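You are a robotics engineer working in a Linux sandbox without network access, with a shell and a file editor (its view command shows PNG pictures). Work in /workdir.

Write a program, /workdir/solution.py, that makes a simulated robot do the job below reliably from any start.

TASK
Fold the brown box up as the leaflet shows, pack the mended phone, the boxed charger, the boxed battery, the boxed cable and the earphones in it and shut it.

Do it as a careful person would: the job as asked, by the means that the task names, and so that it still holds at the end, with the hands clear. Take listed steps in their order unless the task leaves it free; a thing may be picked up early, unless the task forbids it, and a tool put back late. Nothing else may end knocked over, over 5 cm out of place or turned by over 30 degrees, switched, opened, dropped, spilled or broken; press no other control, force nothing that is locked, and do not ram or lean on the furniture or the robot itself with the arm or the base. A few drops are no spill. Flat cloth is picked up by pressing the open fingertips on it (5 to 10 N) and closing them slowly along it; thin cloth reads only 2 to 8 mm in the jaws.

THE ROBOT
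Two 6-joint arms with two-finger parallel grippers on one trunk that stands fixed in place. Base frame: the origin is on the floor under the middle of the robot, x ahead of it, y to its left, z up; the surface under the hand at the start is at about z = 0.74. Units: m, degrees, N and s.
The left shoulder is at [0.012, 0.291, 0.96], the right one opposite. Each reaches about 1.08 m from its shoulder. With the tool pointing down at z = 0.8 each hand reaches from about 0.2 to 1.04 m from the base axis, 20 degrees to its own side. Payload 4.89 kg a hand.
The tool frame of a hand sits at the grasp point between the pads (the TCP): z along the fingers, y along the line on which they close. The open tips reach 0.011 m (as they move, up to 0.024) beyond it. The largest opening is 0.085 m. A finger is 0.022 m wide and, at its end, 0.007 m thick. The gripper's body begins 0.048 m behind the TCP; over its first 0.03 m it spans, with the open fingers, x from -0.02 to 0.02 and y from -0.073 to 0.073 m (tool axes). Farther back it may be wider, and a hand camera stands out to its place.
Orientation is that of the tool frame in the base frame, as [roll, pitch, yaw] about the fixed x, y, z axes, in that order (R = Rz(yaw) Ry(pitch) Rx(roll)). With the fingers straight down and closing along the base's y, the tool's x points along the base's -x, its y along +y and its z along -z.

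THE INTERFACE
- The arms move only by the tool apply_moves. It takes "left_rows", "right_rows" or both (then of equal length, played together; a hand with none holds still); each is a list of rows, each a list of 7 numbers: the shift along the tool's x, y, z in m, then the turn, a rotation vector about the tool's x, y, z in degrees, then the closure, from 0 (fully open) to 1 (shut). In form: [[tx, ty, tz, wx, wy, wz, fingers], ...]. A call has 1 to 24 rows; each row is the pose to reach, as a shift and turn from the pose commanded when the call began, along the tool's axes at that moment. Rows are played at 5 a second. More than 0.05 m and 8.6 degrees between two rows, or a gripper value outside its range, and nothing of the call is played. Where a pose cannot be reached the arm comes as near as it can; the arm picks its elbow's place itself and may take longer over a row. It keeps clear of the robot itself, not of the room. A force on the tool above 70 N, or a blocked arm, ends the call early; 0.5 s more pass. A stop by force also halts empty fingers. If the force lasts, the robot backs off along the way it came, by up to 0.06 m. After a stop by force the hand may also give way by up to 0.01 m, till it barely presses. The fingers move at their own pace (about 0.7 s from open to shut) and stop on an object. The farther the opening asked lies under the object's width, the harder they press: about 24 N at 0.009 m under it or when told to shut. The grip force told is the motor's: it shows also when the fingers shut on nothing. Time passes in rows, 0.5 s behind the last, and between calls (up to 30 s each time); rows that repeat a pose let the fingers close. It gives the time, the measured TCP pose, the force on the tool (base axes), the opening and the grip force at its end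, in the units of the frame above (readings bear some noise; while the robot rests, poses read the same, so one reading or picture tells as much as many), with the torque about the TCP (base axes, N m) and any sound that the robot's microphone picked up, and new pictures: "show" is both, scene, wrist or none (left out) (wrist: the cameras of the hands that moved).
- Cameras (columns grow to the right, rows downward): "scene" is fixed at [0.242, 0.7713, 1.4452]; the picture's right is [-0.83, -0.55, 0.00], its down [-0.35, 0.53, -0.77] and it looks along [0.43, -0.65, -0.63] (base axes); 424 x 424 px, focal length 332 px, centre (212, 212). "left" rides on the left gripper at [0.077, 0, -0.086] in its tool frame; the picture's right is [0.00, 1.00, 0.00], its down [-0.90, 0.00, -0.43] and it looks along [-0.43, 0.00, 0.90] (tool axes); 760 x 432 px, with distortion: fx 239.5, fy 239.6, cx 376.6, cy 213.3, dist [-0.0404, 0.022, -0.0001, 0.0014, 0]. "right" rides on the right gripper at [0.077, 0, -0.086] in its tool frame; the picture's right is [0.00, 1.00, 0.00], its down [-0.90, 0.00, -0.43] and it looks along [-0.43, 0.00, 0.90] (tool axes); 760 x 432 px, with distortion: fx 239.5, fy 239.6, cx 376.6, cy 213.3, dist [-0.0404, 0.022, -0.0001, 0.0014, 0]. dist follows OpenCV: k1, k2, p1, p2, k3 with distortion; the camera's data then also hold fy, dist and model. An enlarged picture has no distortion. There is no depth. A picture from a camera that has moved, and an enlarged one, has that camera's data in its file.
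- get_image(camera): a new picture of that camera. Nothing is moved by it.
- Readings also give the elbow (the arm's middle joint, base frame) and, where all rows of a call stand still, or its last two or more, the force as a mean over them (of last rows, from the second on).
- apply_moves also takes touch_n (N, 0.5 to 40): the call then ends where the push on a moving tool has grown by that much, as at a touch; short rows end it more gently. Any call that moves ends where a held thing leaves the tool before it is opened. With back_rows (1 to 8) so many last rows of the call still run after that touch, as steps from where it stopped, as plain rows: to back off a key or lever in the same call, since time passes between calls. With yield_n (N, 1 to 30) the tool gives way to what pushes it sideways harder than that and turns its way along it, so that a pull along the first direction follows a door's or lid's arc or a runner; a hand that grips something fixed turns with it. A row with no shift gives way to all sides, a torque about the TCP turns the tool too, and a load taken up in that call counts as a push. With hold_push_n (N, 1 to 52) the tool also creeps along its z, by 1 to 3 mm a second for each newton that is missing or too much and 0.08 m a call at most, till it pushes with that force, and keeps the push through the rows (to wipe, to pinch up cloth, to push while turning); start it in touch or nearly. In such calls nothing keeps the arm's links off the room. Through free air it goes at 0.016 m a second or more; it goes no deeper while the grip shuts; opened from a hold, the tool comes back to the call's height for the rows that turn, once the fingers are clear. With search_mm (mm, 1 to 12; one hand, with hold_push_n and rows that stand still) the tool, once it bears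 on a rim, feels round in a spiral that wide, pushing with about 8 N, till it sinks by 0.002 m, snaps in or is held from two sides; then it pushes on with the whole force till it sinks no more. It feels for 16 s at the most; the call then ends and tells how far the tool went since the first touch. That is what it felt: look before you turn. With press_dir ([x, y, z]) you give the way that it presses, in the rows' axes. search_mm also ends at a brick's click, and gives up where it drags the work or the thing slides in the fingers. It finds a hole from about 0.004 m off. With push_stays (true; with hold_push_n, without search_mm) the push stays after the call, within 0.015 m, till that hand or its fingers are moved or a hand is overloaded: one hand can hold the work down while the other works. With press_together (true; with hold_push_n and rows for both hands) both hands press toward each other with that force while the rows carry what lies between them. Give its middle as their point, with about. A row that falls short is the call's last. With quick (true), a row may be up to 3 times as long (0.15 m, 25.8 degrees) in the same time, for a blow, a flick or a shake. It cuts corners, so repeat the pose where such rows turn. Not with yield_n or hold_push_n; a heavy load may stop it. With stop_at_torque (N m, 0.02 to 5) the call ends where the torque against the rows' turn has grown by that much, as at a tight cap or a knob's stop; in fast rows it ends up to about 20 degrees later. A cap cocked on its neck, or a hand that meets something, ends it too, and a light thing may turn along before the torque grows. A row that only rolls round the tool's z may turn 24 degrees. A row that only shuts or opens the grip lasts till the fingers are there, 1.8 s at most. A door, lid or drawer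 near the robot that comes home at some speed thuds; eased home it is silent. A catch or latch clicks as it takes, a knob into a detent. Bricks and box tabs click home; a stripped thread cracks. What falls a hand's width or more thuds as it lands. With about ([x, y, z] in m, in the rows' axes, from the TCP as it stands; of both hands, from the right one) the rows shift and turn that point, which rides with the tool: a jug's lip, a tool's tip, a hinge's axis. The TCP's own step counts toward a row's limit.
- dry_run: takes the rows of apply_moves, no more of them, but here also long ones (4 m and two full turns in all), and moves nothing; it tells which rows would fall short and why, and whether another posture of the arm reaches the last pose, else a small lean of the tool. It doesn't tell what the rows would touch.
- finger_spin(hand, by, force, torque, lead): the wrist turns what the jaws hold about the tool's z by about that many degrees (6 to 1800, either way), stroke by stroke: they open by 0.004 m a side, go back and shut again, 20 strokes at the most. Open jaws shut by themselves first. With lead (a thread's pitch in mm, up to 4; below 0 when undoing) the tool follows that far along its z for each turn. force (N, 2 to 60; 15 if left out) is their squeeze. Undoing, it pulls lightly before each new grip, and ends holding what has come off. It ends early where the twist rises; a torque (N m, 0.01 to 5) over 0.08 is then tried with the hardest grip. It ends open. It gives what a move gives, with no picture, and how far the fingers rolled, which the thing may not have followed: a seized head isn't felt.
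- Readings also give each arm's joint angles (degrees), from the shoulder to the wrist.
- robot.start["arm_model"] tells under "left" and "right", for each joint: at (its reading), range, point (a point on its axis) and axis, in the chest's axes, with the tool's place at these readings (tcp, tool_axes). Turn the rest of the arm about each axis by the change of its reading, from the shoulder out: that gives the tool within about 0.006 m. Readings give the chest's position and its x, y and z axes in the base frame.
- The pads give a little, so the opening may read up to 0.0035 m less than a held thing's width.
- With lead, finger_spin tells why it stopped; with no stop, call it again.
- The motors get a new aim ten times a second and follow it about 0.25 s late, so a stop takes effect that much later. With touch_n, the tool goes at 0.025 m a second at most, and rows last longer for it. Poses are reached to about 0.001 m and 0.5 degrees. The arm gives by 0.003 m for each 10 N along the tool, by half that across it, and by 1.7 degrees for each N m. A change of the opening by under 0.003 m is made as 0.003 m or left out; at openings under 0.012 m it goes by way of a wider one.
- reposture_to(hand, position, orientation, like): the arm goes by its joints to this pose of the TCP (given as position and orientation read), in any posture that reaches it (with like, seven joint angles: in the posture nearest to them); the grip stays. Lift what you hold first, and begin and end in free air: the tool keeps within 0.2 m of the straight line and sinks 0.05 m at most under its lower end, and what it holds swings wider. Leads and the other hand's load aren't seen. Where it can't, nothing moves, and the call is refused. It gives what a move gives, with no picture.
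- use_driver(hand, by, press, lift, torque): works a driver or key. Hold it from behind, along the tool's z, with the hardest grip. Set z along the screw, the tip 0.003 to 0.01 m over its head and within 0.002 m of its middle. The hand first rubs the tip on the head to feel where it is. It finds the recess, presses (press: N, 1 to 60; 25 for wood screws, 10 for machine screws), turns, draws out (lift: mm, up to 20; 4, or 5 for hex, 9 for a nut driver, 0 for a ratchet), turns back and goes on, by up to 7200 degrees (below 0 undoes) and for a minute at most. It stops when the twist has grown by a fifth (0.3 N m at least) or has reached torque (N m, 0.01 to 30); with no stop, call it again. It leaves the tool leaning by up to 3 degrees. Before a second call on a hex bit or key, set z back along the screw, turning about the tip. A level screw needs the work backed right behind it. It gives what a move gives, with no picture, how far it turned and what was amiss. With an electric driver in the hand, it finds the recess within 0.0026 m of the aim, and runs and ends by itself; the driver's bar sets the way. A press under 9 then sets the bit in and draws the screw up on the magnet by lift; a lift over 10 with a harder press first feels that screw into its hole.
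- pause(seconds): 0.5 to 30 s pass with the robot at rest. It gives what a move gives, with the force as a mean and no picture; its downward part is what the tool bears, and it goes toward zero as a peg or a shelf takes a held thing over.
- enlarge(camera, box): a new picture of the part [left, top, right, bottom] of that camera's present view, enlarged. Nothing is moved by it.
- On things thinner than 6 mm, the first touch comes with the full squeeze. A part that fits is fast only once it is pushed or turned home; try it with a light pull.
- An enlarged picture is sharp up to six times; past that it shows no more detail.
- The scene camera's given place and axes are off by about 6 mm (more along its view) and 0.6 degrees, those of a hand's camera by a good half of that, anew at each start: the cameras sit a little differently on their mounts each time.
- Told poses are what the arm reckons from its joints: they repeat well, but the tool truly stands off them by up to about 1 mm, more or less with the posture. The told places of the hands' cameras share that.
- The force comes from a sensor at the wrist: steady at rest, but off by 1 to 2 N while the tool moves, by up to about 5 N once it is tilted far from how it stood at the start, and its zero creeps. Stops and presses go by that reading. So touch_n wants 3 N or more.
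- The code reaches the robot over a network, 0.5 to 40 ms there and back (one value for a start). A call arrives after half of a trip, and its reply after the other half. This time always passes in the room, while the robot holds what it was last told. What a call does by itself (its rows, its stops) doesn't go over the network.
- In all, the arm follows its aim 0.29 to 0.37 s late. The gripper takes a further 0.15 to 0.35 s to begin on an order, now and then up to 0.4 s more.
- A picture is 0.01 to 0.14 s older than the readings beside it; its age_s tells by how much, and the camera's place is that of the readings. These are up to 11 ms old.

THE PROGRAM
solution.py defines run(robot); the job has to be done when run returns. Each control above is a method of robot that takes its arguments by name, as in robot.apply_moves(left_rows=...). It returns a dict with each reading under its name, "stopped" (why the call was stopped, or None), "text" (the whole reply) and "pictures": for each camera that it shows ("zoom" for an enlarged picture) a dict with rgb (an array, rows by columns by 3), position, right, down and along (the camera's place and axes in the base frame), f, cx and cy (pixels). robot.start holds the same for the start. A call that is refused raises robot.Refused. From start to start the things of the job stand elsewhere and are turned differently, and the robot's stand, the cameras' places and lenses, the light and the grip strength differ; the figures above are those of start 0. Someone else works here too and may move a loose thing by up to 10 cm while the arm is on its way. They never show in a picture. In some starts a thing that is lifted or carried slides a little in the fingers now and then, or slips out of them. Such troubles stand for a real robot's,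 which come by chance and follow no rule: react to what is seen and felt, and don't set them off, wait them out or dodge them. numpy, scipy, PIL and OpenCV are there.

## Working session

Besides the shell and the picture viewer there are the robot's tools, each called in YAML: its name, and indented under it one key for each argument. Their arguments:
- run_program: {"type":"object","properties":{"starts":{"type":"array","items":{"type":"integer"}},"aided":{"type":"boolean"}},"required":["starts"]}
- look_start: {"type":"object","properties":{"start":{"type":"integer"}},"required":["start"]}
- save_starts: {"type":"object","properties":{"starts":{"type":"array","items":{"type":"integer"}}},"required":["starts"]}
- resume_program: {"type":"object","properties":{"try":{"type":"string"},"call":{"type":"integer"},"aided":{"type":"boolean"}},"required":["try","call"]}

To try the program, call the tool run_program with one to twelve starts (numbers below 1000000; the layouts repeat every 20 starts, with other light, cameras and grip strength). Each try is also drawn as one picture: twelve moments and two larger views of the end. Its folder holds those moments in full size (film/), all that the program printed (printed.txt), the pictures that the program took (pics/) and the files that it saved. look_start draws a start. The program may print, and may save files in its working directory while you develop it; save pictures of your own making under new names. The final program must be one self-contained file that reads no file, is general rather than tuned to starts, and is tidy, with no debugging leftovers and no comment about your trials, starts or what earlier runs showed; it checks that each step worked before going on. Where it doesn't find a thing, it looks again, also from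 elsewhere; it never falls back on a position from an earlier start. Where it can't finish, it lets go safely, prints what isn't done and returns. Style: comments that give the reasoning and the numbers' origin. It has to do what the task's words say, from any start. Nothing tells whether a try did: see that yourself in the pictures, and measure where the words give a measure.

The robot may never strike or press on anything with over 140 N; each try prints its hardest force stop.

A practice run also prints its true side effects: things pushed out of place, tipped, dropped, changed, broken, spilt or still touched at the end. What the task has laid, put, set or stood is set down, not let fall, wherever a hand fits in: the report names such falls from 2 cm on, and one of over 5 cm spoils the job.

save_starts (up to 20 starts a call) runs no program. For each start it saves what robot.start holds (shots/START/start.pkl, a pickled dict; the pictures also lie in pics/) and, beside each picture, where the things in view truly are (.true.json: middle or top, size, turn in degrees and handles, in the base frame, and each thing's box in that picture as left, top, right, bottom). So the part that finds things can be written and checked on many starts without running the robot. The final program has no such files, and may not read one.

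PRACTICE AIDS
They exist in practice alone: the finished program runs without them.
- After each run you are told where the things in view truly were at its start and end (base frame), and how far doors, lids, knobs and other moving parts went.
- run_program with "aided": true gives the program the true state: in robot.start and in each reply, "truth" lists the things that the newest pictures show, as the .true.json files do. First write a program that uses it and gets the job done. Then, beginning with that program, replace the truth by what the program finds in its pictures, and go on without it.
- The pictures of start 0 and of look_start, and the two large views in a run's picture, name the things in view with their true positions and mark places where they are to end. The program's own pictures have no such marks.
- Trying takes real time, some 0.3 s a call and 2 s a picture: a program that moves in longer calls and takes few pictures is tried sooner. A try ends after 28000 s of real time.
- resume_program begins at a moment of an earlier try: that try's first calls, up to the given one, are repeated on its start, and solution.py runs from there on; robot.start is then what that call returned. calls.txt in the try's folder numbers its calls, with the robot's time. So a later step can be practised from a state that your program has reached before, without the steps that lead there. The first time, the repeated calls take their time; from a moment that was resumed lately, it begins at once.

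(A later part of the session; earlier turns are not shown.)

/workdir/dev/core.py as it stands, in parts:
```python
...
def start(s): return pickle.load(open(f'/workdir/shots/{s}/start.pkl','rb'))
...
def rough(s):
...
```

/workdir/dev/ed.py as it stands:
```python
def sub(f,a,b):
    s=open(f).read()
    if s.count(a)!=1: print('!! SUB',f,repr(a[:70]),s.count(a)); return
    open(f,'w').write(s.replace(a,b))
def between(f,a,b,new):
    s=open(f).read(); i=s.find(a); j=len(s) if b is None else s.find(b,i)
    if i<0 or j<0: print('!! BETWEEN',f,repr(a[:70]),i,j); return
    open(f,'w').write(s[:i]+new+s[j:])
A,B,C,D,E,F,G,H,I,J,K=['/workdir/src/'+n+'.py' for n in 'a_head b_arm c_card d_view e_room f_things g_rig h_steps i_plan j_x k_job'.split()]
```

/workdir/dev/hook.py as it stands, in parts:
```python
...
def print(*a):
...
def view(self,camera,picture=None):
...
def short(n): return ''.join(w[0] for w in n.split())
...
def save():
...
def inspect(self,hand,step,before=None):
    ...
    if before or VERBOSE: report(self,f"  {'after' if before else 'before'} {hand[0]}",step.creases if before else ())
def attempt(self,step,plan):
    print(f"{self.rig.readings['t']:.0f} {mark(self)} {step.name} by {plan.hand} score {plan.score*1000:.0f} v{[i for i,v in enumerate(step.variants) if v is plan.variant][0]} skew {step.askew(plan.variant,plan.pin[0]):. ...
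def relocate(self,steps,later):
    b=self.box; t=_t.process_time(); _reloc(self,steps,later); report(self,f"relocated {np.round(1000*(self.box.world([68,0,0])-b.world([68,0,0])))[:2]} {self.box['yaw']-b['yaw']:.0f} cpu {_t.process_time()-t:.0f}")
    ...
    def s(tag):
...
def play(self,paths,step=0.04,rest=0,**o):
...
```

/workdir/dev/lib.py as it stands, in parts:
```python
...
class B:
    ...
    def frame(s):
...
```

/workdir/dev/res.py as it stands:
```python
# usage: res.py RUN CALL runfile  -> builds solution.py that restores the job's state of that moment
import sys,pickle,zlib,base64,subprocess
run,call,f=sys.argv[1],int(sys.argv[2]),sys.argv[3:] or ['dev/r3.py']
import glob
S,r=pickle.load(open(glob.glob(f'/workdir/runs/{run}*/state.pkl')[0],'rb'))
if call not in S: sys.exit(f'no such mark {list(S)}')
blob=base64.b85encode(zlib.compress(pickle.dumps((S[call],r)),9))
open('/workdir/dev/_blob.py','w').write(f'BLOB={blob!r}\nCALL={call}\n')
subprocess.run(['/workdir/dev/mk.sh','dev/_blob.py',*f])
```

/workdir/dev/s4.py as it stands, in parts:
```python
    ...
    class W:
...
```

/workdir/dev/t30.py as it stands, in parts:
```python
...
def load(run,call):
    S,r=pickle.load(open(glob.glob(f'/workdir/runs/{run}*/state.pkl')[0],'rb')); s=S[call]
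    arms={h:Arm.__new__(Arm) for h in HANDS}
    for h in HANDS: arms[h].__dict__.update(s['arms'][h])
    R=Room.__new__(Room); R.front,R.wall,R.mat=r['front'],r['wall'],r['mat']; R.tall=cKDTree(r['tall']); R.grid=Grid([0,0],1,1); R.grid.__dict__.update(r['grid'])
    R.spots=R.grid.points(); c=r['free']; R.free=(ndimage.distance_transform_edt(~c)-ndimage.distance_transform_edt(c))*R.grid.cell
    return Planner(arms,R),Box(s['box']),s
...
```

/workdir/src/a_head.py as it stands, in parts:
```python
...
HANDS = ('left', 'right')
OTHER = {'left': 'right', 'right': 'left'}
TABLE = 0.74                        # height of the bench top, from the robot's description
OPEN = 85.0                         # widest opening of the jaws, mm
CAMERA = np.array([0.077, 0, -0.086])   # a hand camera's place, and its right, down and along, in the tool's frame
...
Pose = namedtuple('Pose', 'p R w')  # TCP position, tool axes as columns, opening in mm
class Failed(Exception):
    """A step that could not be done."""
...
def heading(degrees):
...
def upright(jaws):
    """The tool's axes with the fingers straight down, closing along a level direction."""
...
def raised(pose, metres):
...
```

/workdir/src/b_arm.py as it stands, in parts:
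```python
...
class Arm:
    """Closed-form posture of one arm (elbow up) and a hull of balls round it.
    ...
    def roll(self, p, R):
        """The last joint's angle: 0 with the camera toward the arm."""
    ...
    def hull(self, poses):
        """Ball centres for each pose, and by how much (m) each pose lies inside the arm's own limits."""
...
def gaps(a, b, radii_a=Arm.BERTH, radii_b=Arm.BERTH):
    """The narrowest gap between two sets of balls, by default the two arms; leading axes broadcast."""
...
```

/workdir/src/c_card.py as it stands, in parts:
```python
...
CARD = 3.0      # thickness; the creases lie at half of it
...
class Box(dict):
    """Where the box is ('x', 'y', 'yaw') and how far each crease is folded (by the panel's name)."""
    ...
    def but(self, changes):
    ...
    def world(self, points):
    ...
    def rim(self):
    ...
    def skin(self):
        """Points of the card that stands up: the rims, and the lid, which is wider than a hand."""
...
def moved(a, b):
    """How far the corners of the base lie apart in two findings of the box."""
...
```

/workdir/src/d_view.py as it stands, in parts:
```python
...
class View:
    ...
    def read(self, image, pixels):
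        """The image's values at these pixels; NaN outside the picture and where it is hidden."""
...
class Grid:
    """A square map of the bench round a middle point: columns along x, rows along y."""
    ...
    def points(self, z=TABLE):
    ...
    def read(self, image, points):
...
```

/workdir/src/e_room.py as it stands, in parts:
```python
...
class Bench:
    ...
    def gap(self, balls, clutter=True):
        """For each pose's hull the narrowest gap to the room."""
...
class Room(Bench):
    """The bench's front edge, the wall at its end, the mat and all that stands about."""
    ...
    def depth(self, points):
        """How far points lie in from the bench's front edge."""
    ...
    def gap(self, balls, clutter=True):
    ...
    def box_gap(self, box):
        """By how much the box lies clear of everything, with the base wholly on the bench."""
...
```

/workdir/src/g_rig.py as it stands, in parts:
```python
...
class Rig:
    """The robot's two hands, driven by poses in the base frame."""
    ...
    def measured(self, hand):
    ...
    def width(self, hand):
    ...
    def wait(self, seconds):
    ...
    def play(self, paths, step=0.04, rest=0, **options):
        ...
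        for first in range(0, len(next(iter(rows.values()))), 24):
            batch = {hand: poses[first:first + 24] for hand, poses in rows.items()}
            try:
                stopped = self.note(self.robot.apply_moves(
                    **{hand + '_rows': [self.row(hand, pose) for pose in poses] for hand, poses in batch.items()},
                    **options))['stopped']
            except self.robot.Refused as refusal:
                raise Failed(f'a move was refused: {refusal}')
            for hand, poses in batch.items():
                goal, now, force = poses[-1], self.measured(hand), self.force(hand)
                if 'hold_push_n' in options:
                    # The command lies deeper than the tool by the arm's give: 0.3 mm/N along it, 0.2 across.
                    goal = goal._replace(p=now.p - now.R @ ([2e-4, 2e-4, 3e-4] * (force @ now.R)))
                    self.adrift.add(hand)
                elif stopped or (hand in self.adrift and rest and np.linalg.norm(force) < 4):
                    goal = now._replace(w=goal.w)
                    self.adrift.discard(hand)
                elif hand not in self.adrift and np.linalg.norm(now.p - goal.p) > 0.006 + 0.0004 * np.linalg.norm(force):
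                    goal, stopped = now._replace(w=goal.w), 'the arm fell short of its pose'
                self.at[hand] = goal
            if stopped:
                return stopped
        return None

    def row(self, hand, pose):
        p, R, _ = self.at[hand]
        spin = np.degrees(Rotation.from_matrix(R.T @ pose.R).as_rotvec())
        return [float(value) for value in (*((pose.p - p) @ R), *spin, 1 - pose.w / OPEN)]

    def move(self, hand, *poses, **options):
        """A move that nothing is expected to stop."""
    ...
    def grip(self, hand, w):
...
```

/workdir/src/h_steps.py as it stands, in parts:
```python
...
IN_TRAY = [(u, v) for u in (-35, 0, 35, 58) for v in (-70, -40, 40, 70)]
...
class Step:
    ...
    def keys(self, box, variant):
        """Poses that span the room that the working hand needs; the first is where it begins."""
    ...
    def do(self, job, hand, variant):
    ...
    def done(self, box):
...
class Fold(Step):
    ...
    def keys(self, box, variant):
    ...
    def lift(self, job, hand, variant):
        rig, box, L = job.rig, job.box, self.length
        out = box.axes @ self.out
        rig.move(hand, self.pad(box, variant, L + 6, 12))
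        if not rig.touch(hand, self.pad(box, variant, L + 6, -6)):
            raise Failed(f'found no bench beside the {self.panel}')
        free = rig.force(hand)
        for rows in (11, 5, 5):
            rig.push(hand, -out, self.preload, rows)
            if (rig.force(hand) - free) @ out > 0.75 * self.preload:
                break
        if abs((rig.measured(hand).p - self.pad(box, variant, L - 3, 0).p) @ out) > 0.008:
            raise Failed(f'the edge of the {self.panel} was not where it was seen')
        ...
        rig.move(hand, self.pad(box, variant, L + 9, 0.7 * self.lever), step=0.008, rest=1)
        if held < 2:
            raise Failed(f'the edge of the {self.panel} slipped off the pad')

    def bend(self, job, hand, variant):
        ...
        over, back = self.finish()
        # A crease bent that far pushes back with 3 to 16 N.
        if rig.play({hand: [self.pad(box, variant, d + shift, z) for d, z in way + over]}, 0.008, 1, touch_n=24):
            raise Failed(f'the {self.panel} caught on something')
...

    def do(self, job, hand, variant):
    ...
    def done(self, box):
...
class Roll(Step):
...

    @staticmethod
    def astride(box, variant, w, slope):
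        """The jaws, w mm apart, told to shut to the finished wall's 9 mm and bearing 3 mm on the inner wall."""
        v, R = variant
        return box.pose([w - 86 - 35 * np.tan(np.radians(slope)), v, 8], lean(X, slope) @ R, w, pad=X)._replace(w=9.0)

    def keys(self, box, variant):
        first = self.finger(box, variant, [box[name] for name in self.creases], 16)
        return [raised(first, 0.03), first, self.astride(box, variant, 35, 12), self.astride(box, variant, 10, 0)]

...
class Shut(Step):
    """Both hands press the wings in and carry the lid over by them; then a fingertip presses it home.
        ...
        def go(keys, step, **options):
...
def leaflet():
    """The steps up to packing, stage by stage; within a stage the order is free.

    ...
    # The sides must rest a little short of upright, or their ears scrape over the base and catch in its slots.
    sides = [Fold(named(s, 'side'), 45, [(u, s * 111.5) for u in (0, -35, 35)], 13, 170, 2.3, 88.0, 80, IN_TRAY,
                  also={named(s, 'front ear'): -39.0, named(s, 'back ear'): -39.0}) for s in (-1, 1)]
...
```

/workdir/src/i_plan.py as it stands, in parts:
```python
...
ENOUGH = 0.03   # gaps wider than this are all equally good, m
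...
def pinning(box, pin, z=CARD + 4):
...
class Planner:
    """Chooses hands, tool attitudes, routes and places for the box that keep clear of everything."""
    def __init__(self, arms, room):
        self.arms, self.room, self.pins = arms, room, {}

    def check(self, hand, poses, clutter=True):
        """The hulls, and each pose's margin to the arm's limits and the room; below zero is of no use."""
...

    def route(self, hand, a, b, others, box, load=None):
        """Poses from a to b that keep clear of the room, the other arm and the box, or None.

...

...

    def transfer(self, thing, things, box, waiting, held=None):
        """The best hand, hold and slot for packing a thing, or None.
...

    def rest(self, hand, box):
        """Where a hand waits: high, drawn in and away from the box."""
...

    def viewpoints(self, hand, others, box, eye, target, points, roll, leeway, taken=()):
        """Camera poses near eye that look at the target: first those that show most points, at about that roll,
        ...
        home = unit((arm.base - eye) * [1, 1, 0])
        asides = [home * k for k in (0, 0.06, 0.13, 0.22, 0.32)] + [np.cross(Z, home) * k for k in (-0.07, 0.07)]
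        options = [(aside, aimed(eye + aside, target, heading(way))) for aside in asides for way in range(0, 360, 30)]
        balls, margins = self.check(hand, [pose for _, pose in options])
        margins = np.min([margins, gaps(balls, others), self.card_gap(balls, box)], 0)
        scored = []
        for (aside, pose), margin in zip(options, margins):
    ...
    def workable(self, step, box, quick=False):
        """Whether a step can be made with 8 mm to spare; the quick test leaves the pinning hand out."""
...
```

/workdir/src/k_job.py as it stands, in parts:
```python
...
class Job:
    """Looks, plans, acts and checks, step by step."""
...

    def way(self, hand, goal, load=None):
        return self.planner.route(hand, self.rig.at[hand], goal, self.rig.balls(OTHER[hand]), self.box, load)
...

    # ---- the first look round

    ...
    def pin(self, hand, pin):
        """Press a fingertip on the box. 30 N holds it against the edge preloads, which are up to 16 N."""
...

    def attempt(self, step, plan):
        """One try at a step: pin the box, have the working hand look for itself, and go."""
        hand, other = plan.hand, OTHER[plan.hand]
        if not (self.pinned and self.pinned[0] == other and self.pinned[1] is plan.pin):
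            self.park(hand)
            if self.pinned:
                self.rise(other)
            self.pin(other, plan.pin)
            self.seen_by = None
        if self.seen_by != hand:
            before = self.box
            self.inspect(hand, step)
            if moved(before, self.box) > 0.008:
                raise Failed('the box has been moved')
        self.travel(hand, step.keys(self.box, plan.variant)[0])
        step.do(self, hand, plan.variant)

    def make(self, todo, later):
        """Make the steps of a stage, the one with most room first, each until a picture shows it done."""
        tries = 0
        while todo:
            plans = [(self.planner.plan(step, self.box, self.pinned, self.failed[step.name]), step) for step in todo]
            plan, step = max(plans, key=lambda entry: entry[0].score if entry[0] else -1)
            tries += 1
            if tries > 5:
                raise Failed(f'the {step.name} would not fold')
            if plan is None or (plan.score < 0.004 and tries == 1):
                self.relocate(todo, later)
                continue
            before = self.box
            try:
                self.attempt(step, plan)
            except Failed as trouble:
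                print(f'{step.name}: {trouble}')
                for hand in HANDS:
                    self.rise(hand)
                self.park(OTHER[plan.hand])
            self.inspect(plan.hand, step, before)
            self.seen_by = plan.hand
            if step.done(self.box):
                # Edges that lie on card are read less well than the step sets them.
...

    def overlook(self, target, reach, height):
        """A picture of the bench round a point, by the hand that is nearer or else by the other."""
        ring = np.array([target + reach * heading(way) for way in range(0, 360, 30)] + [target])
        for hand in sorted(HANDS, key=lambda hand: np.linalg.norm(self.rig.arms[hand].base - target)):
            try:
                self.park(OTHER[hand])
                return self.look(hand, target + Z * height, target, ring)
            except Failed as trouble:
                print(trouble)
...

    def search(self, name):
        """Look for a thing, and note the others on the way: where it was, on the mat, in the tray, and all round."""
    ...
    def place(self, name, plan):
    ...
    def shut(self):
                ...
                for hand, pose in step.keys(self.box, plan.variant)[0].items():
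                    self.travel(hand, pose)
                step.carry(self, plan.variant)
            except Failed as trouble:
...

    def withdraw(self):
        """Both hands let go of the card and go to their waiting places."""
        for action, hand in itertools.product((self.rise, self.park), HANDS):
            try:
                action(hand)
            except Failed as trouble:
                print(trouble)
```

```bash
cd /workdir && cp -r src src_bak_0740 && cat > /tmp/e1.py <<'P'
exec(open('/workdir/dev/ed.py').read())
# ---- rig: late is not short
sub(G,"""            for hand, poses in batch.items():
                goal, now, force = poses[-1], self.measured(hand), self.force(hand)
""","""            if not stopped and 'hold_push_n' not in options and any(self.short(hand, batch[hand][-1]) for hand in batch):
                self.wait(0.5)   # after fast rows the arm may only be late
            for hand, poses in batch.items():
                goal, now, force = poses[-1], self.measured(hand), self.force(hand)
""")
sub(G,"""                elif hand not in self.adrift and np.linalg.norm(now.p - goal.p) > 0.006 + 0.0004 * np.linalg.norm(force):
""","""                elif self.short(hand, goal):
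""")
sub(G,"""    def row(self, hand, pose):
""","""    def short(self, hand, pose):
        \"\"\"Whether the hand stands farther from a pose than the force on it accounts for.\"\"\"
        off = np.linalg.norm(self.measured(hand).p - pose.p)
        return hand not in self.adrift and off > 0.006 + 0.0004 * np.linalg.norm(self.force(hand))

    def row(self, hand, pose):
""")
# ---- planner
sub(I,"""    @staticmethod
    def standing(points, *boxes):
        \"\"\"How far each point is from the card that stands up.\"\"\"
        tree = cKDTree(np.vstack([*(box.skin() for box in boxes), [0, 0, -1]]))
        return np.minimum(tree.query(points, distance_upper_bound=0.15)[0], 0.15) - CARD / 2000

    def card_gap(self, balls, *boxes, part=slice(None)):
        return (self.standing(balls[..., part, :], *boxes) - Arm.RADII[part]).min(-1)
""","""    @staticmethod
    def standing(*boxes):
        \"\"\"A function that tells how far points are from the card that stands up.\"\"\"
        tree = cKDTree(np.vstack([*(box.skin() for box in boxes), [0, 0, -1]]))
        return lambda points: np.minimum(tree.query(points, distance_upper_bound=0.15)[0], 0.15) - CARD / 2000

    def card_gap(self, balls, *boxes, part=slice(None)):
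        return (self.standing(*boxes)(balls[..., part, :]) - Arm.RADII[part]).min(-1)
""")
between(I,"    def route(self","    def transfer(self",'''    def route(self, hand, a, b, others, box, load=None, effort=600):
        """Poses from a to b that keep clear of the room, the other arm and the box, or None.

        load: points of a held thing, in the tool's frame. It is taken round the lid rather than high over it.
        effort: how many random steps to try where no plain way is free.
        """
        arm, card = self.arms[hand], self.standing(box)

        def spare(poses):
            """The hand's balls, and how much more room each pose has than is wanted, for each kind of obstacle."""
            balls, own = arm.hull(poses)
            found = [gaps(balls, others) - 0.002, own, self.room.gap(balls) - 0.01, (card(balls) - Arm.RADII).min(1) - 0.012]
            if load is not None:
                found.append(card(np.array([q.p + load @ q.R.T for q in poses])).min(1) - 0.012)
            return balls[:, Arm.HAND], np.array(found).T

        def clear(*stops):
            """The path through these stops if it is free. It may be as tight as its ends are, but only near them."""
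            path = [pose._replace(w=b.w) for one, two in zip(stops, stops[1:]) if one is not two
                    for pose in arm.line(one, two)]
            balls, found = spare(path)
            away = np.linalg.norm(balls[:, None] - ends, axis=-1).max(-1)
            return path if (found >= np.minimum((tight - 0.004 + 0.08 * away[..., None]).min(1), 0)).all() else None

        ends, tight = spare([a._replace(w=b.w), b])
        if tight[1, 0] < -0.008:
            return None
        ways = [(vias, height) for vias in ([], [self.rest(hand, box)])
                for height in (0, TABLE + 0.14, TABLE + 0.2, TABLE + 0.27)]
        if load is not None:
            line = arm.line(a, b)
            half = line[len(line) // 2]
            ways[1:1] = [([half._replace(p=half.p + far * heading(way))], 0)
                         for far in (0.05, 0.1, 0.16) for way in range(0, 360, 45)]
        for vias, height in ways:
            path = clear(a, *[raised(q, height - q.p[2]) if q.p[2] < height else q for q in [a, *vias, b]], b)
            if path:
                return path
        return self.feel_way(a, b, clear, effort)

    def feel_way(self, a, b, clear, effort):
        """Branch out from both ends in random steps, until one branch is in sight of one from the other end."""
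        trees = [[a]], [[b]]
        for k in range(effort):
            branch, across = (tree[self.random.integers(len(tree))] for tree in (trees[k % 2], trees[1 - k % 2]))
            p, R, w = branch[-1]
            stop = Pose(p + self.random.normal([0, 0, 0.02], 0.05),
                        cv2.Rodrigues(self.random.normal(0, [0.15, 0.15, 0.4]))[0] @ R, w)
            if stop.R[2, 2] < -0.55 and stop.p[2] < TABLE + 0.45 and clear(branch[-1], stop):
                trees[k % 2].append(branch + [stop])
                if clear(stop, across[-1]):
                    stops = (branch + [stop] + across[::-1])[::(-1) ** k]
                    for inner in range(len(stops) - 2, 0, -1):
                        if clear(stops[inner - 1], stops[inner + 1]):
                            del stops[inner]
                    return clear(*stops)
        return None

''')
sub(I,"""        self.arms, self.room, self.pins = arms, room, {}
""","""        self.arms, self.room, self.pins = arms, room, {}
        self.random = np.random.default_rng(0)
""")
between(I,"    def rest(self","    def viewpoints(self",'''    def rest(self, hand, box, others=None):
        """Where a hand waits: high, drawn in and away from the box; and from these hulls of the other arm."""
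        arm = self.arms[hand]
        places = [(far, way) for far in ((0.4,) if others is None else (0.4, 0.32))
                  for way in -arm.inward * np.arange(-40, 41 if others is None else 71, 10)]
        poses = [Pose(arm.base + far * heading(way) + Z * 0.08, upright(heading(way + 90)), OPEN) for far, way in places]
        balls, margins = self.check(hand, poses)
        scores = [min(np.linalg.norm((pose.p - box.world([40, 0, 0]))[:2]), 0.4) - abs(way - 20 * arm.inward) / 5000
                  for pose, (_, way) in zip(poses, places)] + 10 * np.minimum(margins, ENOUGH)
        if others is not None:
            scores += 4 * np.minimum(gaps(balls[:, None], others).min(1), 0.08)
        return poses[np.argmax(scores)]

''')
sub(I,"""        margins = np.min([margins, gaps(balls, others), self.card_gap(balls, box)], 0)
""","""        margins = np.min([margins, gaps(balls, others) + 0.008, self.card_gap(balls, box)], 0)
""")
# ---- job
between(K,"    def way(self","    # ---- the first look round",'''    def way(self, hand, goal, **options):
        return self.planner.route(hand, self.rig.at[hand], goal, self.rig.balls(OTHER[hand]), self.box, **options)

    def travel(self, hand, goal, load=None, insist=True):
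        """Take a hand to a pose. With insist the other arm gives way if need be, unless it is holding the box."""
        other = OTHER[hand]
        path = self.way(hand, goal, load=load)
        if path is None and insist and not self.pinned:
            hulls = self.rig.arms[hand].hull([self.rig.at[hand], goal])[0]
            self.travel(other, self.planner.rest(other, self.box, hulls), insist=False)
            path = self.way(hand, goal, load=load)
        if path is None:
            raise Failed(f'there is no free way for the {hand} hand')
        self.rig.move(hand, *path, rest=1)

    def pins(self, hand):
        return bool(self.pinned) and self.pinned[0] == hand

    def unpin(self):
        """The working hand goes first, since its arm may lie over the other."""
        if self.pinned:
            hand = self.pinned[0]
            try:
                self.park(OTHER[hand])
            finally:
                self.pinned = None
                self.rise(hand)

    def park(self, hand):
        if self.pins(hand):
            self.unpin()
        rest = self.planner.rest(hand, self.box, self.rig.balls(OTHER[hand])[None] if self.pinned else None)
        if np.linalg.norm(rest.p - self.rig.at[hand].p) > 0.08:
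            self.travel(hand, rest)

    def rise(self, hand):
        """Let go of whatever card the hand has and go straight up until the fingertips are over the walls."""
        rig = self.rig
        if 0.5 < rig.width(hand) < 20 and rig.at[hand].w < rig.width(hand):
            rig.grip(hand, 32)
        low = TABLE + 0.105 - rig.at[hand].p[2]
        if low > 0:
            rig.play({hand: [raised(rig.at[hand], low)]}, 0.015, rest=1)

    def look(self, hand, eye, target, points, roll=None, views=()):
        """A picture of the points from near eye, but not from where the given views were taken.

        If the hand can get to no such place, it looks from where it is.
        """
        rig = self.rig
        rolling = (rig.arms[hand].roll(*rig.at[hand][:2]), 1500) if roll is None else (roll, 150)
        poses = self.planner.viewpoints(hand, rig.balls(OTHER[hand]), self.box, eye, target, points, *rolling,
                                        [view.place[0] for view in views])
        for pose, effort in [(pose, 0) for pose in poses[:12]] + [(pose, 300) for pose in poses[:16:4]]:
            path = self.way(hand, pose, effort=effort)
            if path and not rig.play({hand: path}, rest=1):
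                break
        return rig.view(hand)

''')
between(K,"    def attempt(self","    def relocate(self",'''    def attempt(self, step, plan):
        """One try at a step: pin the box, have the working hand look for itself, and go."""
        rig, hand, other = self.rig, plan.hand, OTHER[plan.hand]
        if not (self.pins(other) and self.pinned[1] is plan.pin and rig.force(other)[2] > 15
                and np.linalg.norm(rig.measured(other).p - pinning(self.box, plan.pin).p) < 0.012):
            self.unpin()
            self.park(hand)
            self.pin(other, plan.pin)
            self.seen_by = None
        if self.seen_by != hand:
            before = self.box
            self.inspect(hand, step)
            if moved(before, self.box) > 0.008:
                raise Failed('the box has been moved')
        self.travel(hand, step.keys(self.box, plan.variant)[0])
        step.do(self, hand, plan.variant)

    def make(self, todo, later):
        """Make the steps of a stage, the one with most room first, each until a picture shows it done."""
        tries = 0
        while todo:
            plans = [(self.planner.plan(step, self.box, self.pinned, self.failed[step.name]), step) for step in todo]
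            plan, step = max(plans, key=lambda entry: entry[0].score if entry[0] else -1)
            tries += 1
            if tries > 5:
                raise Failed(f'the {step.name} would not fold')
            if plan is None or (plan.score < 0.004 and tries == 1):
                self.relocate(todo, later)
                continue
            before = self.box
            try:
                self.attempt(step, plan)
            except Failed as trouble:
                print(f'{step.name}: {trouble}')
                if self.pins(OTHER[plan.hand]):
                    self.rise(plan.hand)
                else:
                    self.withdraw()
            self.inspect(plan.hand, step, before)
            self.seen_by = plan.hand
            if step.done(self.box):
                # Edges that lie on card are read less well than the step sets them.
                self.box = self.box.but({name: np.clip(self.box[name], angle - 8, angle + 8)
                                         for name, angle in step.result.items()})
                todo.remove(step)
                tries = 0
            else:
                self.failed[step.name].append(plan)

''')
sub(K,"""        for hand in HANDS:
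            self.park(hand)
        found = self.planner.relocation""","""        self.withdraw()
        found = self.planner.relocation""")
between(K,"    def overlook(self","    def search(self",'''    def overlook(self, target, reach, height):
        """A picture of the bench round a point, by the hand that is nearer."""
        hand = min(HANDS, key=lambda hand: np.linalg.norm(self.rig.arms[hand].base - target))
        self.park(OTHER[hand])
        return self.look(hand, target + Z * height, target,
                         np.array([target + reach * heading(way) for way in range(0, 360, 30)] + [target]))

''')
sub(K,"""                    self.travel(hand, pose)
                step.carry""","""                    self.travel(hand, pose, insist=False)
                step.carry""")
between(K,"    def withdraw(self",None,'''    def withdraw(self):
        """Both hands let go of the card and go to their waiting places."""
        for action, hand in itertools.product((self.rise, self.park), HANDS):
            try:
                if action == self.park or not self.pins(hand):
                    action(hand)
            except Failed as trouble:
                print(trouble)


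''')
# ---- steps
sub(H,"""        if held < 2:
            raise Failed(f'the edge of the""","""        if held < 5:
            raise Failed(f'the edge of the""")
sub(H,"13, 170, 2.3, 88.0, 80, IN_TRAY","13, 170, 2.3, 88.0, 84, IN_TRAY")
sub(H,"""        # A crease bent that far pushes back with 3 to 16 N.
""","""        # A crease bent that far pushes back with 3 to 16 N, and a side with twice that while its ears buckle out.
""")
sub(H,"0.008, 1, touch_n=24)","0.008, 1, touch_n=40)")
P
python3 /tmp/e1.py; grep -n "standing(" src/*.py; grep -c "caught on" runs/074*/trace.txt; grep -h "caught on" runs/074*/trace.txt | sort | uniq -c
```

```text
src/i_plan.py:43:    def standing(*boxes):
src/i_plan.py:49:        return (self.standing(*boxes)(balls[..., part, :]) - Arm.RADII[part]).min(-1)
src/i_plan.py:132:        arm, card = self.arms[hand], self.standing(box)
runs/074_start1/trace.txt:7
runs/074_start10/trace.txt:2
runs/074_start13/trace.txt:7
runs/074_start18/trace.txt:5
runs/074_start4/trace.txt:5
runs/074_start6/trace.txt:4
runs/074_start7/trace.txt:3
runs/074_start8/trace.txt:6
     25 left side: the left side caught on something
     14 right side: the right side caught on something
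```

```bash
cd /workdir && cat > /tmp/e2.py <<'P'
exec(open('/workdir/dev/ed.py').read())
sub(K,'''        """Let go of whatever card the hand has and go straight up until the fingertips are over the walls."""
        rig = self.rig
''','''        """Let go of whatever card the hand has and go straight up until the fingertips are over the walls."""
        rig = self.rig
        if self.pins(hand):
            return
''')
sub(K,"""                if action == self.park or not self.pins(hand):
                    action(hand)
""","""                action(hand)
""")
sub(K,"""                if self.pins(OTHER[plan.hand]):
                    self.rise(plan.hand)
""","""                if self.pinned:
                    self.rise(plan.hand)
""")
sub(I,"""        asides = [home * k for k in (0, 0.06, 0.13, 0.22, 0.32)] + [np.cross(Z, home) * k for k in (-0.07, 0.07)]
""","""        asides = [home * k for k in (0, 0.06, 0.13, 0.22, 0.32)] + [np.cross(Z, home) * k for k in (-0.07, 0.07)]
        asides += [aside + 0.12 * Z for aside in asides[::2]]
""")
P
python3 /tmp/e2.py; cat dev/t9.py; ls runs | tail -60 | tr '\n' ' '; nproc
```

```text
exec(open('/workdir/dev/core.py').read())
for a in sys.argv[1:]:
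    R,box,arms=roomof(a) if '/' in a else rough(int(a)); P=Planner(arms,R); t=time.time(); out=[]; pinned=None
    stages=leaflet(); shut=Shut()
    for i,stage in enumerate(stages+[[shut]]):
        later=[s for ss in stages[i+1:] for s in ss]+([shut] if i<5 else [])
        def reloc(steps):
            global box,pinned
            t0=time.time(); f=P.relocation(box,steps+later,0.12) or P.relocation(box,steps,0.5)
            if f: out.append(f"MOVE[{f[1][0]} {np.round((f[0].world([68,0,0])-box.world([68,0,0]))[:2]*100).astype(int).tolist()} {f[0]['yaw']-box['yaw']:.0f} {time.time()-t0:.0f}s]"); box=f[0]; pinned=None
            else: out.append(f'NOMOVE {time.time()-t0:.0f}s')
        todo=list(stage); tries=0
        while todo:
            plan,step=max([(P.plan(s,box,pinned),s) for s in todo],key=lambda e:e[0].score if e[0] else -1); tries+=1
            if tries>2: out.append('FAIL '+step.name); todo=[]; break
            if plan is None or (plan.score<0.004 and tries==1): reloc(todo); continue
            keep=pinned and plan.pin is pinned[1]
            out.append(f"{''.join(w[0] for w in step.name.split())}:{(plan.hand or 'b')[0]}{plan.score*1000:.0f}"+('' if plan.pin is None else '=' if keep else f"/{np.degrees(np.arccos(-plan.pin[1][2,2])):.0f}"))
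            pinned=(OTHER[plan.hand],plan.pin) if plan.hand else None
            box=box.but(step.result); todo.remove(step); tries=0
    pickle.dump(dict(box),open(f'dev/cache/box{a.replace("/","")}.pkl','wb'))
    print(a,' '.join(out),f'{time.time()-t:.0f}s',flush=True)
042_start12 043_start16 043_start18 043_start2 043_start22 043_start6 044_start1 044_start10 044_start15 044_start3 044_start4 044_start7 045_start0 045_start1 045_start10 045_start13 045_start16 045_start19 045_start7 045_start8 046_start0 047_start0 048_start0 049_start0 050_start0 051_start0 052_start0 053_start0 054_start0 055_start0 056_start0 057_start0 058_start0 059_start0 060_start0 061_start0 062_start0 063_start0 064_start0 065_start0 066_start0 067_start0 068_start0 069_start1 069_start10 069_start16 069_start4 070_start1 071_start0 072_start0 073_start4 074_start1 074_start10 074_start13 074_start18 074_start4 074_start6 074_start7 074_start8 075_start18 2
```

```bash
cd /workdir && cat > dev/t33.py <<'P'
# kinematic dry run of the folding: finds deadlocks and arm-arm collisions.  usage: t33.py pfail layouts...
exec(open('/workdir/dev/core.py').read())
import builtins
PF=float(sys.argv[1]); OUT=[]
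def print(*a): OUT.append('<'+' '.join(map(str,a))+'>')
class Dummy:
    def __init__(s,p): s.place=[p]
def play(self,paths,step=0.04,rest=0,**o):
    for goals in zip(*paths.values()):
        for h,g in zip(paths,goals):
            a=self.at[h]; n=int(np.linalg.norm(g.p-a.p)/0.02)+1; spin=Rotation.from_matrix(a.R.T@g.R).as_rotvec()
            ps=[Pose(a.p+(g.p-a.p)*k,a.R@cv2.Rodrigues(spin*k)[0],g.w) for k in np.arange(1,n+1)/n]
            b,own=self.arms[h].hull(ps); W[0]=min(W[0],gaps(b,self.balls(OTHER[h])).min()); W[1]=min(W[1],own.min()); W[2]=min(W[2],JOB.planner.room.gap(b,False).min()); self.at[h]=g; ROWS[0]+=1
    return None
Rig.play=play; Rig.measured=lambda s,h:s.at[h] if hasattr(s,'at') else Pose(np.array(s.readings[h+'_position']),Rotation.from_euler('xyz',s.readings[h+'_orientation'],degrees=True).as_matrix(),85.)
Rig.view=lambda s,c,p=None:Dummy(s.at[c].p+s.at[c].R@CAMERA if c in HANDS else Z); Rig.wait=lambda s,t:None; Rig.force=lambda s,h:Z*30; Rig.width=lambda s,h:s.at[h].w
def touch(s,h,p,*a): s.play({h:[p]}); return False
Rig.touch=touch
Job.locate=lambda s,v,b,c=():(b,1); read_creases=lambda v,b,c,s:b
_fw=Planner.feel_way
def fw(s,a,b,c,e):
    t=time.time(); r=_fw(s,a,b,c,e)
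    if e: OUT.append(f"rrt{'+' if r else '-'}{time.time()-t:.1f}")
    return r
Planner.feel_way=fw
_look=Job.look
def look(s,h,*a,**k):
    n=ROWS[0]; r=_look(s,h,*a,**k)
    if n==ROWS[0]: OUT.append('NOLOOK')
    return r
Job.look=look
_rel=Job.relocate
def rel(s,steps,later):
    b=s.box; t=time.time(); _rel(s,steps,later); OUT.append(f"MOVE[{np.round((s.box.world([68,0,0])-b.world([68,0,0]))[:2]*100).astype(int).tolist()} {s.box['yaw']-b['yaw']:.0f} {time.time()-t:.0f}s]")
Job.relocate=rel
_att=Job.attempt
def att(s,step,plan):
    OUT.append(f"{''.join(w[0] for w in step.name.split())}:{plan.hand[0]}{plan.score*1000:.0f}"); _att(s,step,plan)
Job.attempt=att
def do(s,job,h,v):
    k=s.keys(job.box,v); job.rig.move(h,*k[1:2])
    if RND.random()<PF: raise Failed('x')
    job.rig.at[h]=k[-1]; job.box=job.box.but(s.result); job.rise(h)
for c in (Fold,Ears,Roll,BackWall): c.do=do
def carry(s,job,v):
    job.rig.at.update(s.keys(job.box,v)[-1]); job.box=job.box.but(s.mishaps[0])
Shut.carry=carry
for a in sys.argv[2:]:
    n=int(a); RND=np.random.default_rng(n); W=[1,1,1]; ROWS=[0]; OUT.clear(); t=time.time()
    class Rb: start=start(n%20)
    JOB=job=Job(Rb); g=glob.glob(f'runs/074_start{n%20}/state.pkl')
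    if g:
        S,r=pickle.load(open(g[0],'rb')); R=Room.__new__(Room); R.front,R.wall,R.mat=r['front'],r['wall'],r['mat']; R.tall=cKDTree(r['tall']); R.grid=Grid([0,0],1,1); R.grid.__dict__.update(r['grid'])
        R.spots=R.grid.points(); c=r['free']; R.free=(ndimage.distance_transform_edt(~c)-ndimage.distance_transform_edt(c))*R.grid.cell; box=Box(S[sorted(S)[1]]['box'])
    else: R,box,_=rough(n%20)
    job.planner.room=R; job.box=box
    for h in HANDS: job.rig.at[h]=job.planner.rest(h,box)
    for f in (job.fold,job.shut):
        try: f()
        except Failed as e: OUT.append(f'FAILED {e}')
        job.withdraw()
    builtins.print(a,' '.join(OUT),'worst',(np.array(W)*1000).round(),f'{time.time()-t:.0f}s',flush=True)
P
(python3 dev/t33.py 0 1 4 6 10 > /tmp/o1 2>&1 &  python3 dev/t33.py 0 7 8 13 18 > /tmp/o2 2>&1; wait; cat /tmp/o1 /tmp/o2)
```

```text
Still running in the background as job /tmp/bash_jobs.1000/c75acf1a709f (pid 8808).
```

```bash
cat /tmp/o1 /tmp/o2; ps aux | grep t33 | head
```

```text
1 rs:l30 MOVE[[0, 2] -10 4s] ls:l11 re:l30 MOVE[[-2, -2] 20 6s] le:r9 fw:l5 iw:l27 rw:l30 f:l11 MOVE[[4, 4] 50 51s] lw:r17 MOVE[[-4, -6] -20 9s] bw:r28 worst [ 9.  5. 13.] 77s
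4 ls:l30 rs:r24 le:l30 re:r21 fw:r18 iw:l30 rw:r29 lw:l28 f:r15 bw:r30 MOVE[[-2, 0] 0 0s] worst [ 4. 12. 13.] 8s
6 ls:l30 rs:r24 le:l30 re:r11 MOVE[[2, 0] 10 2s] fw:r18 iw:r30 rw:r29 lw:l26 f:r15 bw:r19 worst [ 5. 11. 13.] 9s
10 rs:l30 ls:r26 le:l30 re:l14 fw:r15 iw:r33 lw:l28 f:l11 MOVE[[-2, 0] 10 5s] rw:l12 bw:l17 MOVE[[2, 0] -60 18s] worst [ 6. 10. 13.] 31s
agent     8835  0.0  0.0   4320  2656 ?        S    07:48   0:00 grep t33
```

```bash
cd /workdir; pkill -f t33.py; sed -i 's/^import builtins$/import builtins,signal,traceback\ndef _alarm(*a): builtins.print("TIMEOUT"," ".join(OUT),[f.name for f in traceback.extract_stack()][:9],flush=True); raise KeyboardInterrupt\nsignal.signal(signal.SIGALRM,_alarm)/; s/OUT.clear(); t=time.time()/OUT.clear(); t=time.time(); signal.alarm(240)/' dev/t33.py; (python3 dev/t33.py 0 7 > /tmp/o1 2>/dev/null &  python3 dev/t33.py 0 8 13 18 > /tmp/o2 2>/dev/null; wait; cat /tmp/o1 /tmp/o2)
```

```text
TIMEOUT ls:l30 rs:r18 le:l30 MOVE[[-8, 0] -110 70s] re:l16 fw:l27 iw:l32 lw:l30 MOVE[[2, 4] 30 5s] rw:r25 f:l11 rrt+0.2 MOVE[[2, 0] 20 7s] bw:r9 MOVE[[0, 0] 0 92s] ['<module>', 'shut', 'rel', 'relocate', 'relocation', 'box_gap', 'upright_gap', '_reshape_dispatcher', '_alarm']
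8 ls:l30 rs:r24 re:r36 le:l30 MOVE[[6, 0] 10 2s] fw:r18 iw:r30 rw:r29 lw:l13 f:r11 bw:r30 worst [ 5. 29. 13.] 9s
13 ls:l30 rs:r24 re:r35 le:l30 fw:r18 iw:r30 lw:l30 rw:r26 f:l5 bw:l28 MOVE[[-2, 0] 0 0s] worst [ 8. 12. 12.] 7s
18 ls:l30 rs:r24 re:r36 le:l30 MOVE[[6, -4] 0 1s] fw:r18 iw:r30 lw:l28 rw:r14 MOVE[[-6, -2] 20 8s] f:l10 bw:l28 MOVE[[0, 0] -10 0s] worst [ 7. 14. 13.] 15s
```

```bash
cd /workdir; cat > dev/t34.py <<'P'
exec(open('/workdir/dev/t30.py').read().split("if __name__")[0])
def mapof(P,boxes,marks=()):
    R=P.room; S=600; px=lambda p:(int(S*(0.95-p[1])*0.5),int(S*(1.25-p[0])*0.5))
    im=np.full((450,560,3),255,np.uint8); ys,xs=np.mgrid[:450,:560]; pts=np.dstack([1.25-ys/300,0.95-xs/300,0*xs+TABLE])
    im[R.depth(pts)>0]=(215,215,215); im[pts@R.wall[0]<R.wall[1]]=(120,120,120); im[R.grid.read(R.free,pts)<0]=(0,160,0)
    for p in R.tall.data[:-1]: cv2.circle(im,px(p),1,(255,0,255),-1)
    for h in HANDS: cv2.circle(im,px(P.arms[h].base),8,(0,0,0),-1)
    for b,c in boxes:
        for p in b.rim(): cv2.circle(im,px(p),1,c,-1)
    for p,yaw,c in marks: cv2.line(im,px(p),px(p+0.018*heading(yaw)),c,1)
    return im
if __name__=='__main__':
    ims=[]
    for run in ('074_start7','074_start1'):
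        S,_=pickle.load(open(f'runs/{run}/state.pkl','rb')); P,box,s=load(run,sorted(S)[1]); b=box
        for st in leaflet():
            for q in st: b=b.but(q.result)
        marks=[]; sh=Shut(); t=time.time()
        for x in np.arange(0.2,1.0,0.04):
            for y in np.arange(-0.3,0.8,0.04):
                for yaw in range(0,360,20):
                    g=b.but({'x':x,'y':y,'yaw':yaw})
                    if P.room.depth(g.world([68,0,0]))>0.11 and P.room.box_gap(g)>0.015: marks.append((g.world([0,0,0]),yaw,(255,0,0) if P.workable(sh,g) else (150,150,255)))
        marks.sort(key=lambda m:m[2]==(255,0,0))
        print(run,box['x'],box['y'],box['yaw'],len(marks),[(round(m[0][0],2),round(m[0][1],2),m[1]) for m in marks if m[2][0]==255].__len__(),time.time()-t)
        ims.append(mapof(P,[(box,(160,90,0))],marks))
    Image.fromarray(cv2.resize(np.hstack(ims),None,fx=1.4,fy=1.4,interpolation=cv2.INTER_NEAREST)).save('pics/t.png')
P
python3 dev/t34.py
```

```text
074_start7 0.5704207604435224 0.3789159171221149 27.171998180606547 1225 1 28.834132432937622Traceback (most recent call last):
  File "/workdir/dev/t34.py", line 15, in <module>
    S,_=pickle.load(open(f'runs/{run}/state.pkl','rb')); P,box,s=load(run,sorted(S)[1]); b=box
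                                                                 ~~~~^^^^^^^^^^^^^^^^^^
  File "<string>", line 3, in load
KeyError: 32
```

```bash
cd /workdir; sed -i "s#glob.glob(f'/workdir/runs/{run}\*/state.pkl')\[0\]#sorted(glob.glob(f'/workdir/runs/{run}*/state.pkl'),key=len)[0]#" dev/t30.py dev/res.py; python3 dev/t34.py
```

```text
074_start7 0.5704207604435224 0.3789159171221149 27.171998180606547 1225 1 27.03491497039795
074_start1 0.6476061716701383 0.3530893664739162 120.82399986201378 1207 10 29.42214584350586
```

View /workdir/pics/t.png

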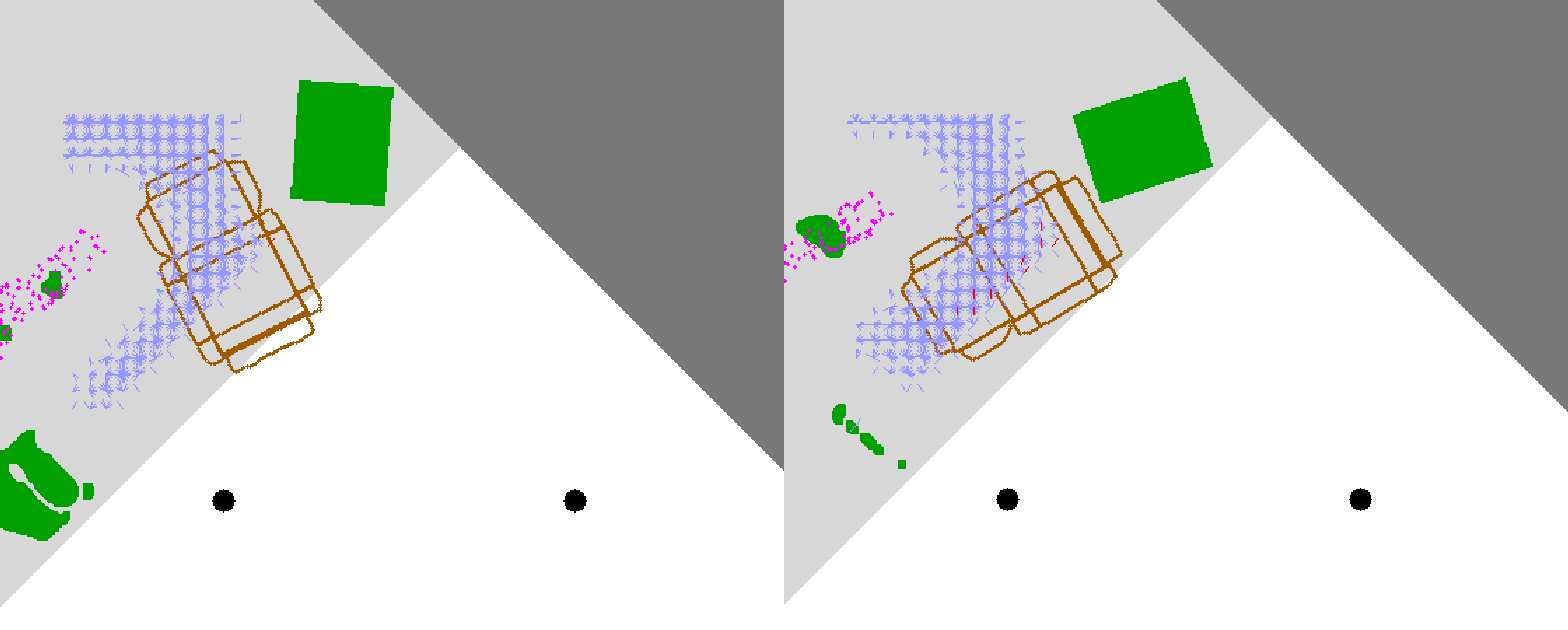

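```bash
cd /workdir; cat > dev/t35.py <<'P'
exec(open('/workdir/dev/t30.py').read().split("if __name__")[0])
run='074_start7'
S,_=pickle.load(open(f'runs/{run}/state.pkl','rb')); P,box,s=load(run,sorted(S)[1]); b=box
for st in leaflet():
    for q in st: b=b.but(q.result)
sh=Shut()
for x,y in ((0.64,0.32),(0.55,0.42)):
  for yaw in range(0,360,30):
    g=b.but({'x':x,'y':y,'yaw':yaw}); best=None
    for v in sh.variants:
        keys=sh.keys(g,v); B={}; m=[]
        for h in HANDS:
            ps=[k[h] for k in keys]; B[h],own=P.arms[h].hull(ps); r=P.arms[h].roll(np.array([q.p for q in ps]),np.array([q.R for q in ps]))
            m+=[own.min() if abs(np.diff(r)).max()<170 else -1,P.room.gap(B[h]).min()]
        d=np.linalg.norm(B['left'][:,:,None]-B['right'][:,None],axis=-1)-Arm.BERTH[:,None]-Arm.BERTH
        m.append(d.min())
        if best is None or min(m)>min(best[0]): best=(m,v,[int(i) for i in np.unravel_index(d.argmin(),d.shape)])
    print(x,y,yaw,'boxgap',round(P.room.box_gap(g)*1000),(np.array(best[0])*1000).round(),best[1:])
P
python3 dev/t35.py
```

```text
0.64 0.32 0 boxgap -48 [114. -31.  14.  56.  68.] ((1, 1, 1), [2, 28, 27])
0.64 0.32 30 boxgap 10 [ 117.    7. -139.   49.   68.] ((1, 1, 1), [2, 28, 27])
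0.64 0.32 60 boxgap 23 [ -46.   61. -202.   87. -117.] ((-1, 1, 1), [1, 3, 10])
0.64 0.32 90 boxgap -6 [  -9.   47.  -54.   87. -116.] ((-1, 1, 1), [5, 2, 17])
0.64 0.32 120 boxgap 2 [ 31.  -5.  70.  87. -71.] ((-1, 1, 1), [1, 1, 17])
0.64 0.32 150 boxgap 2 [39.  3. 54. 87. 68.] ((-1, 1, 1), [2, 27, 28])
0.64 0.32 180 boxgap -6 [118.  37. 107.  87.  68.] ((-1, -1, -1), [2, 28, 27])
0.64 0.32 210 boxgap 14 [ 37.  87. -13.  54.  68.] ((-1, -1, -1), [3, 28, 27])
0.64 0.32 240 boxgap 23 [   9.   59.  -78.   87. -120.] ((1, 1, -1), [0, 3, 13])
0.64 0.32 270 boxgap -6 [ -43.   87.   22.   87. -112.] ((1, 1, 1), [5, 1, 15])
0.64 0.32 300 boxgap -56 [-47.  48.  57.  87.   5.] ((1, 1, 1), [5, 1, 17])
0.64 0.32 330 boxgap -36 [ 7.  8. 89. 87. 68.] ((1, 1, 1), [4, 28, 27])
0.55 0.42 0 boxgap 1 [111. -48.  19.  87.  68.] ((1, 1, 1), [2, 28, 27])
0.55 0.42 30 boxgap 30 [  75.    5. -127.   87.   68.] ((1, 1, 1), [2, 28, 27])
0.55 0.42 60 boxgap 30 [  49.   87. -267.   87.  -73.] ((-1, 1, 1), [0, 2, 9])
0.55 0.42 90 boxgap 1 [  65.   -2. -124.   87. -101.] ((-1, 1, 1), [5, 0, 15])
0.55 0.42 120 boxgap 9 [  65.  -35.   15.   87. -114.] ((-1, 1, 1), [0, 0, 15])
0.55 0.42 150 boxgap 9 [ 49.  -6.  63.  87. -19.] ((-1, 1, 1), [0, 0, 18])
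0.55 0.42 180 boxgap 1 [29. -7. 29. 87. 68.] ((-1, 1, 1), [2, 27, 28])
0.55 0.42 210 boxgap 30 [ 4. 65. -8. 87. 68.] ((-1, 1, -1), [3, 27, 27])
0.55 0.42 240 boxgap 30 [  47.   87. -148.   87.  -61.] ((1, 1, 1), [0, 1, 15])
0.55 0.42 270 boxgap 1 [  62.   55.   -9.   87. -110.] ((1, 1, 1), [0, 2, 17])
0.55 0.42 300 boxgap 9 [ 41. -12.  48.  87. -77.] ((1, 1, 1), [5, 0, 17])
0.55 0.42 330 boxgap 9 [ 74. -48.  81.  87.  68.] ((1, 1, 1), [2, 28, 27])
```

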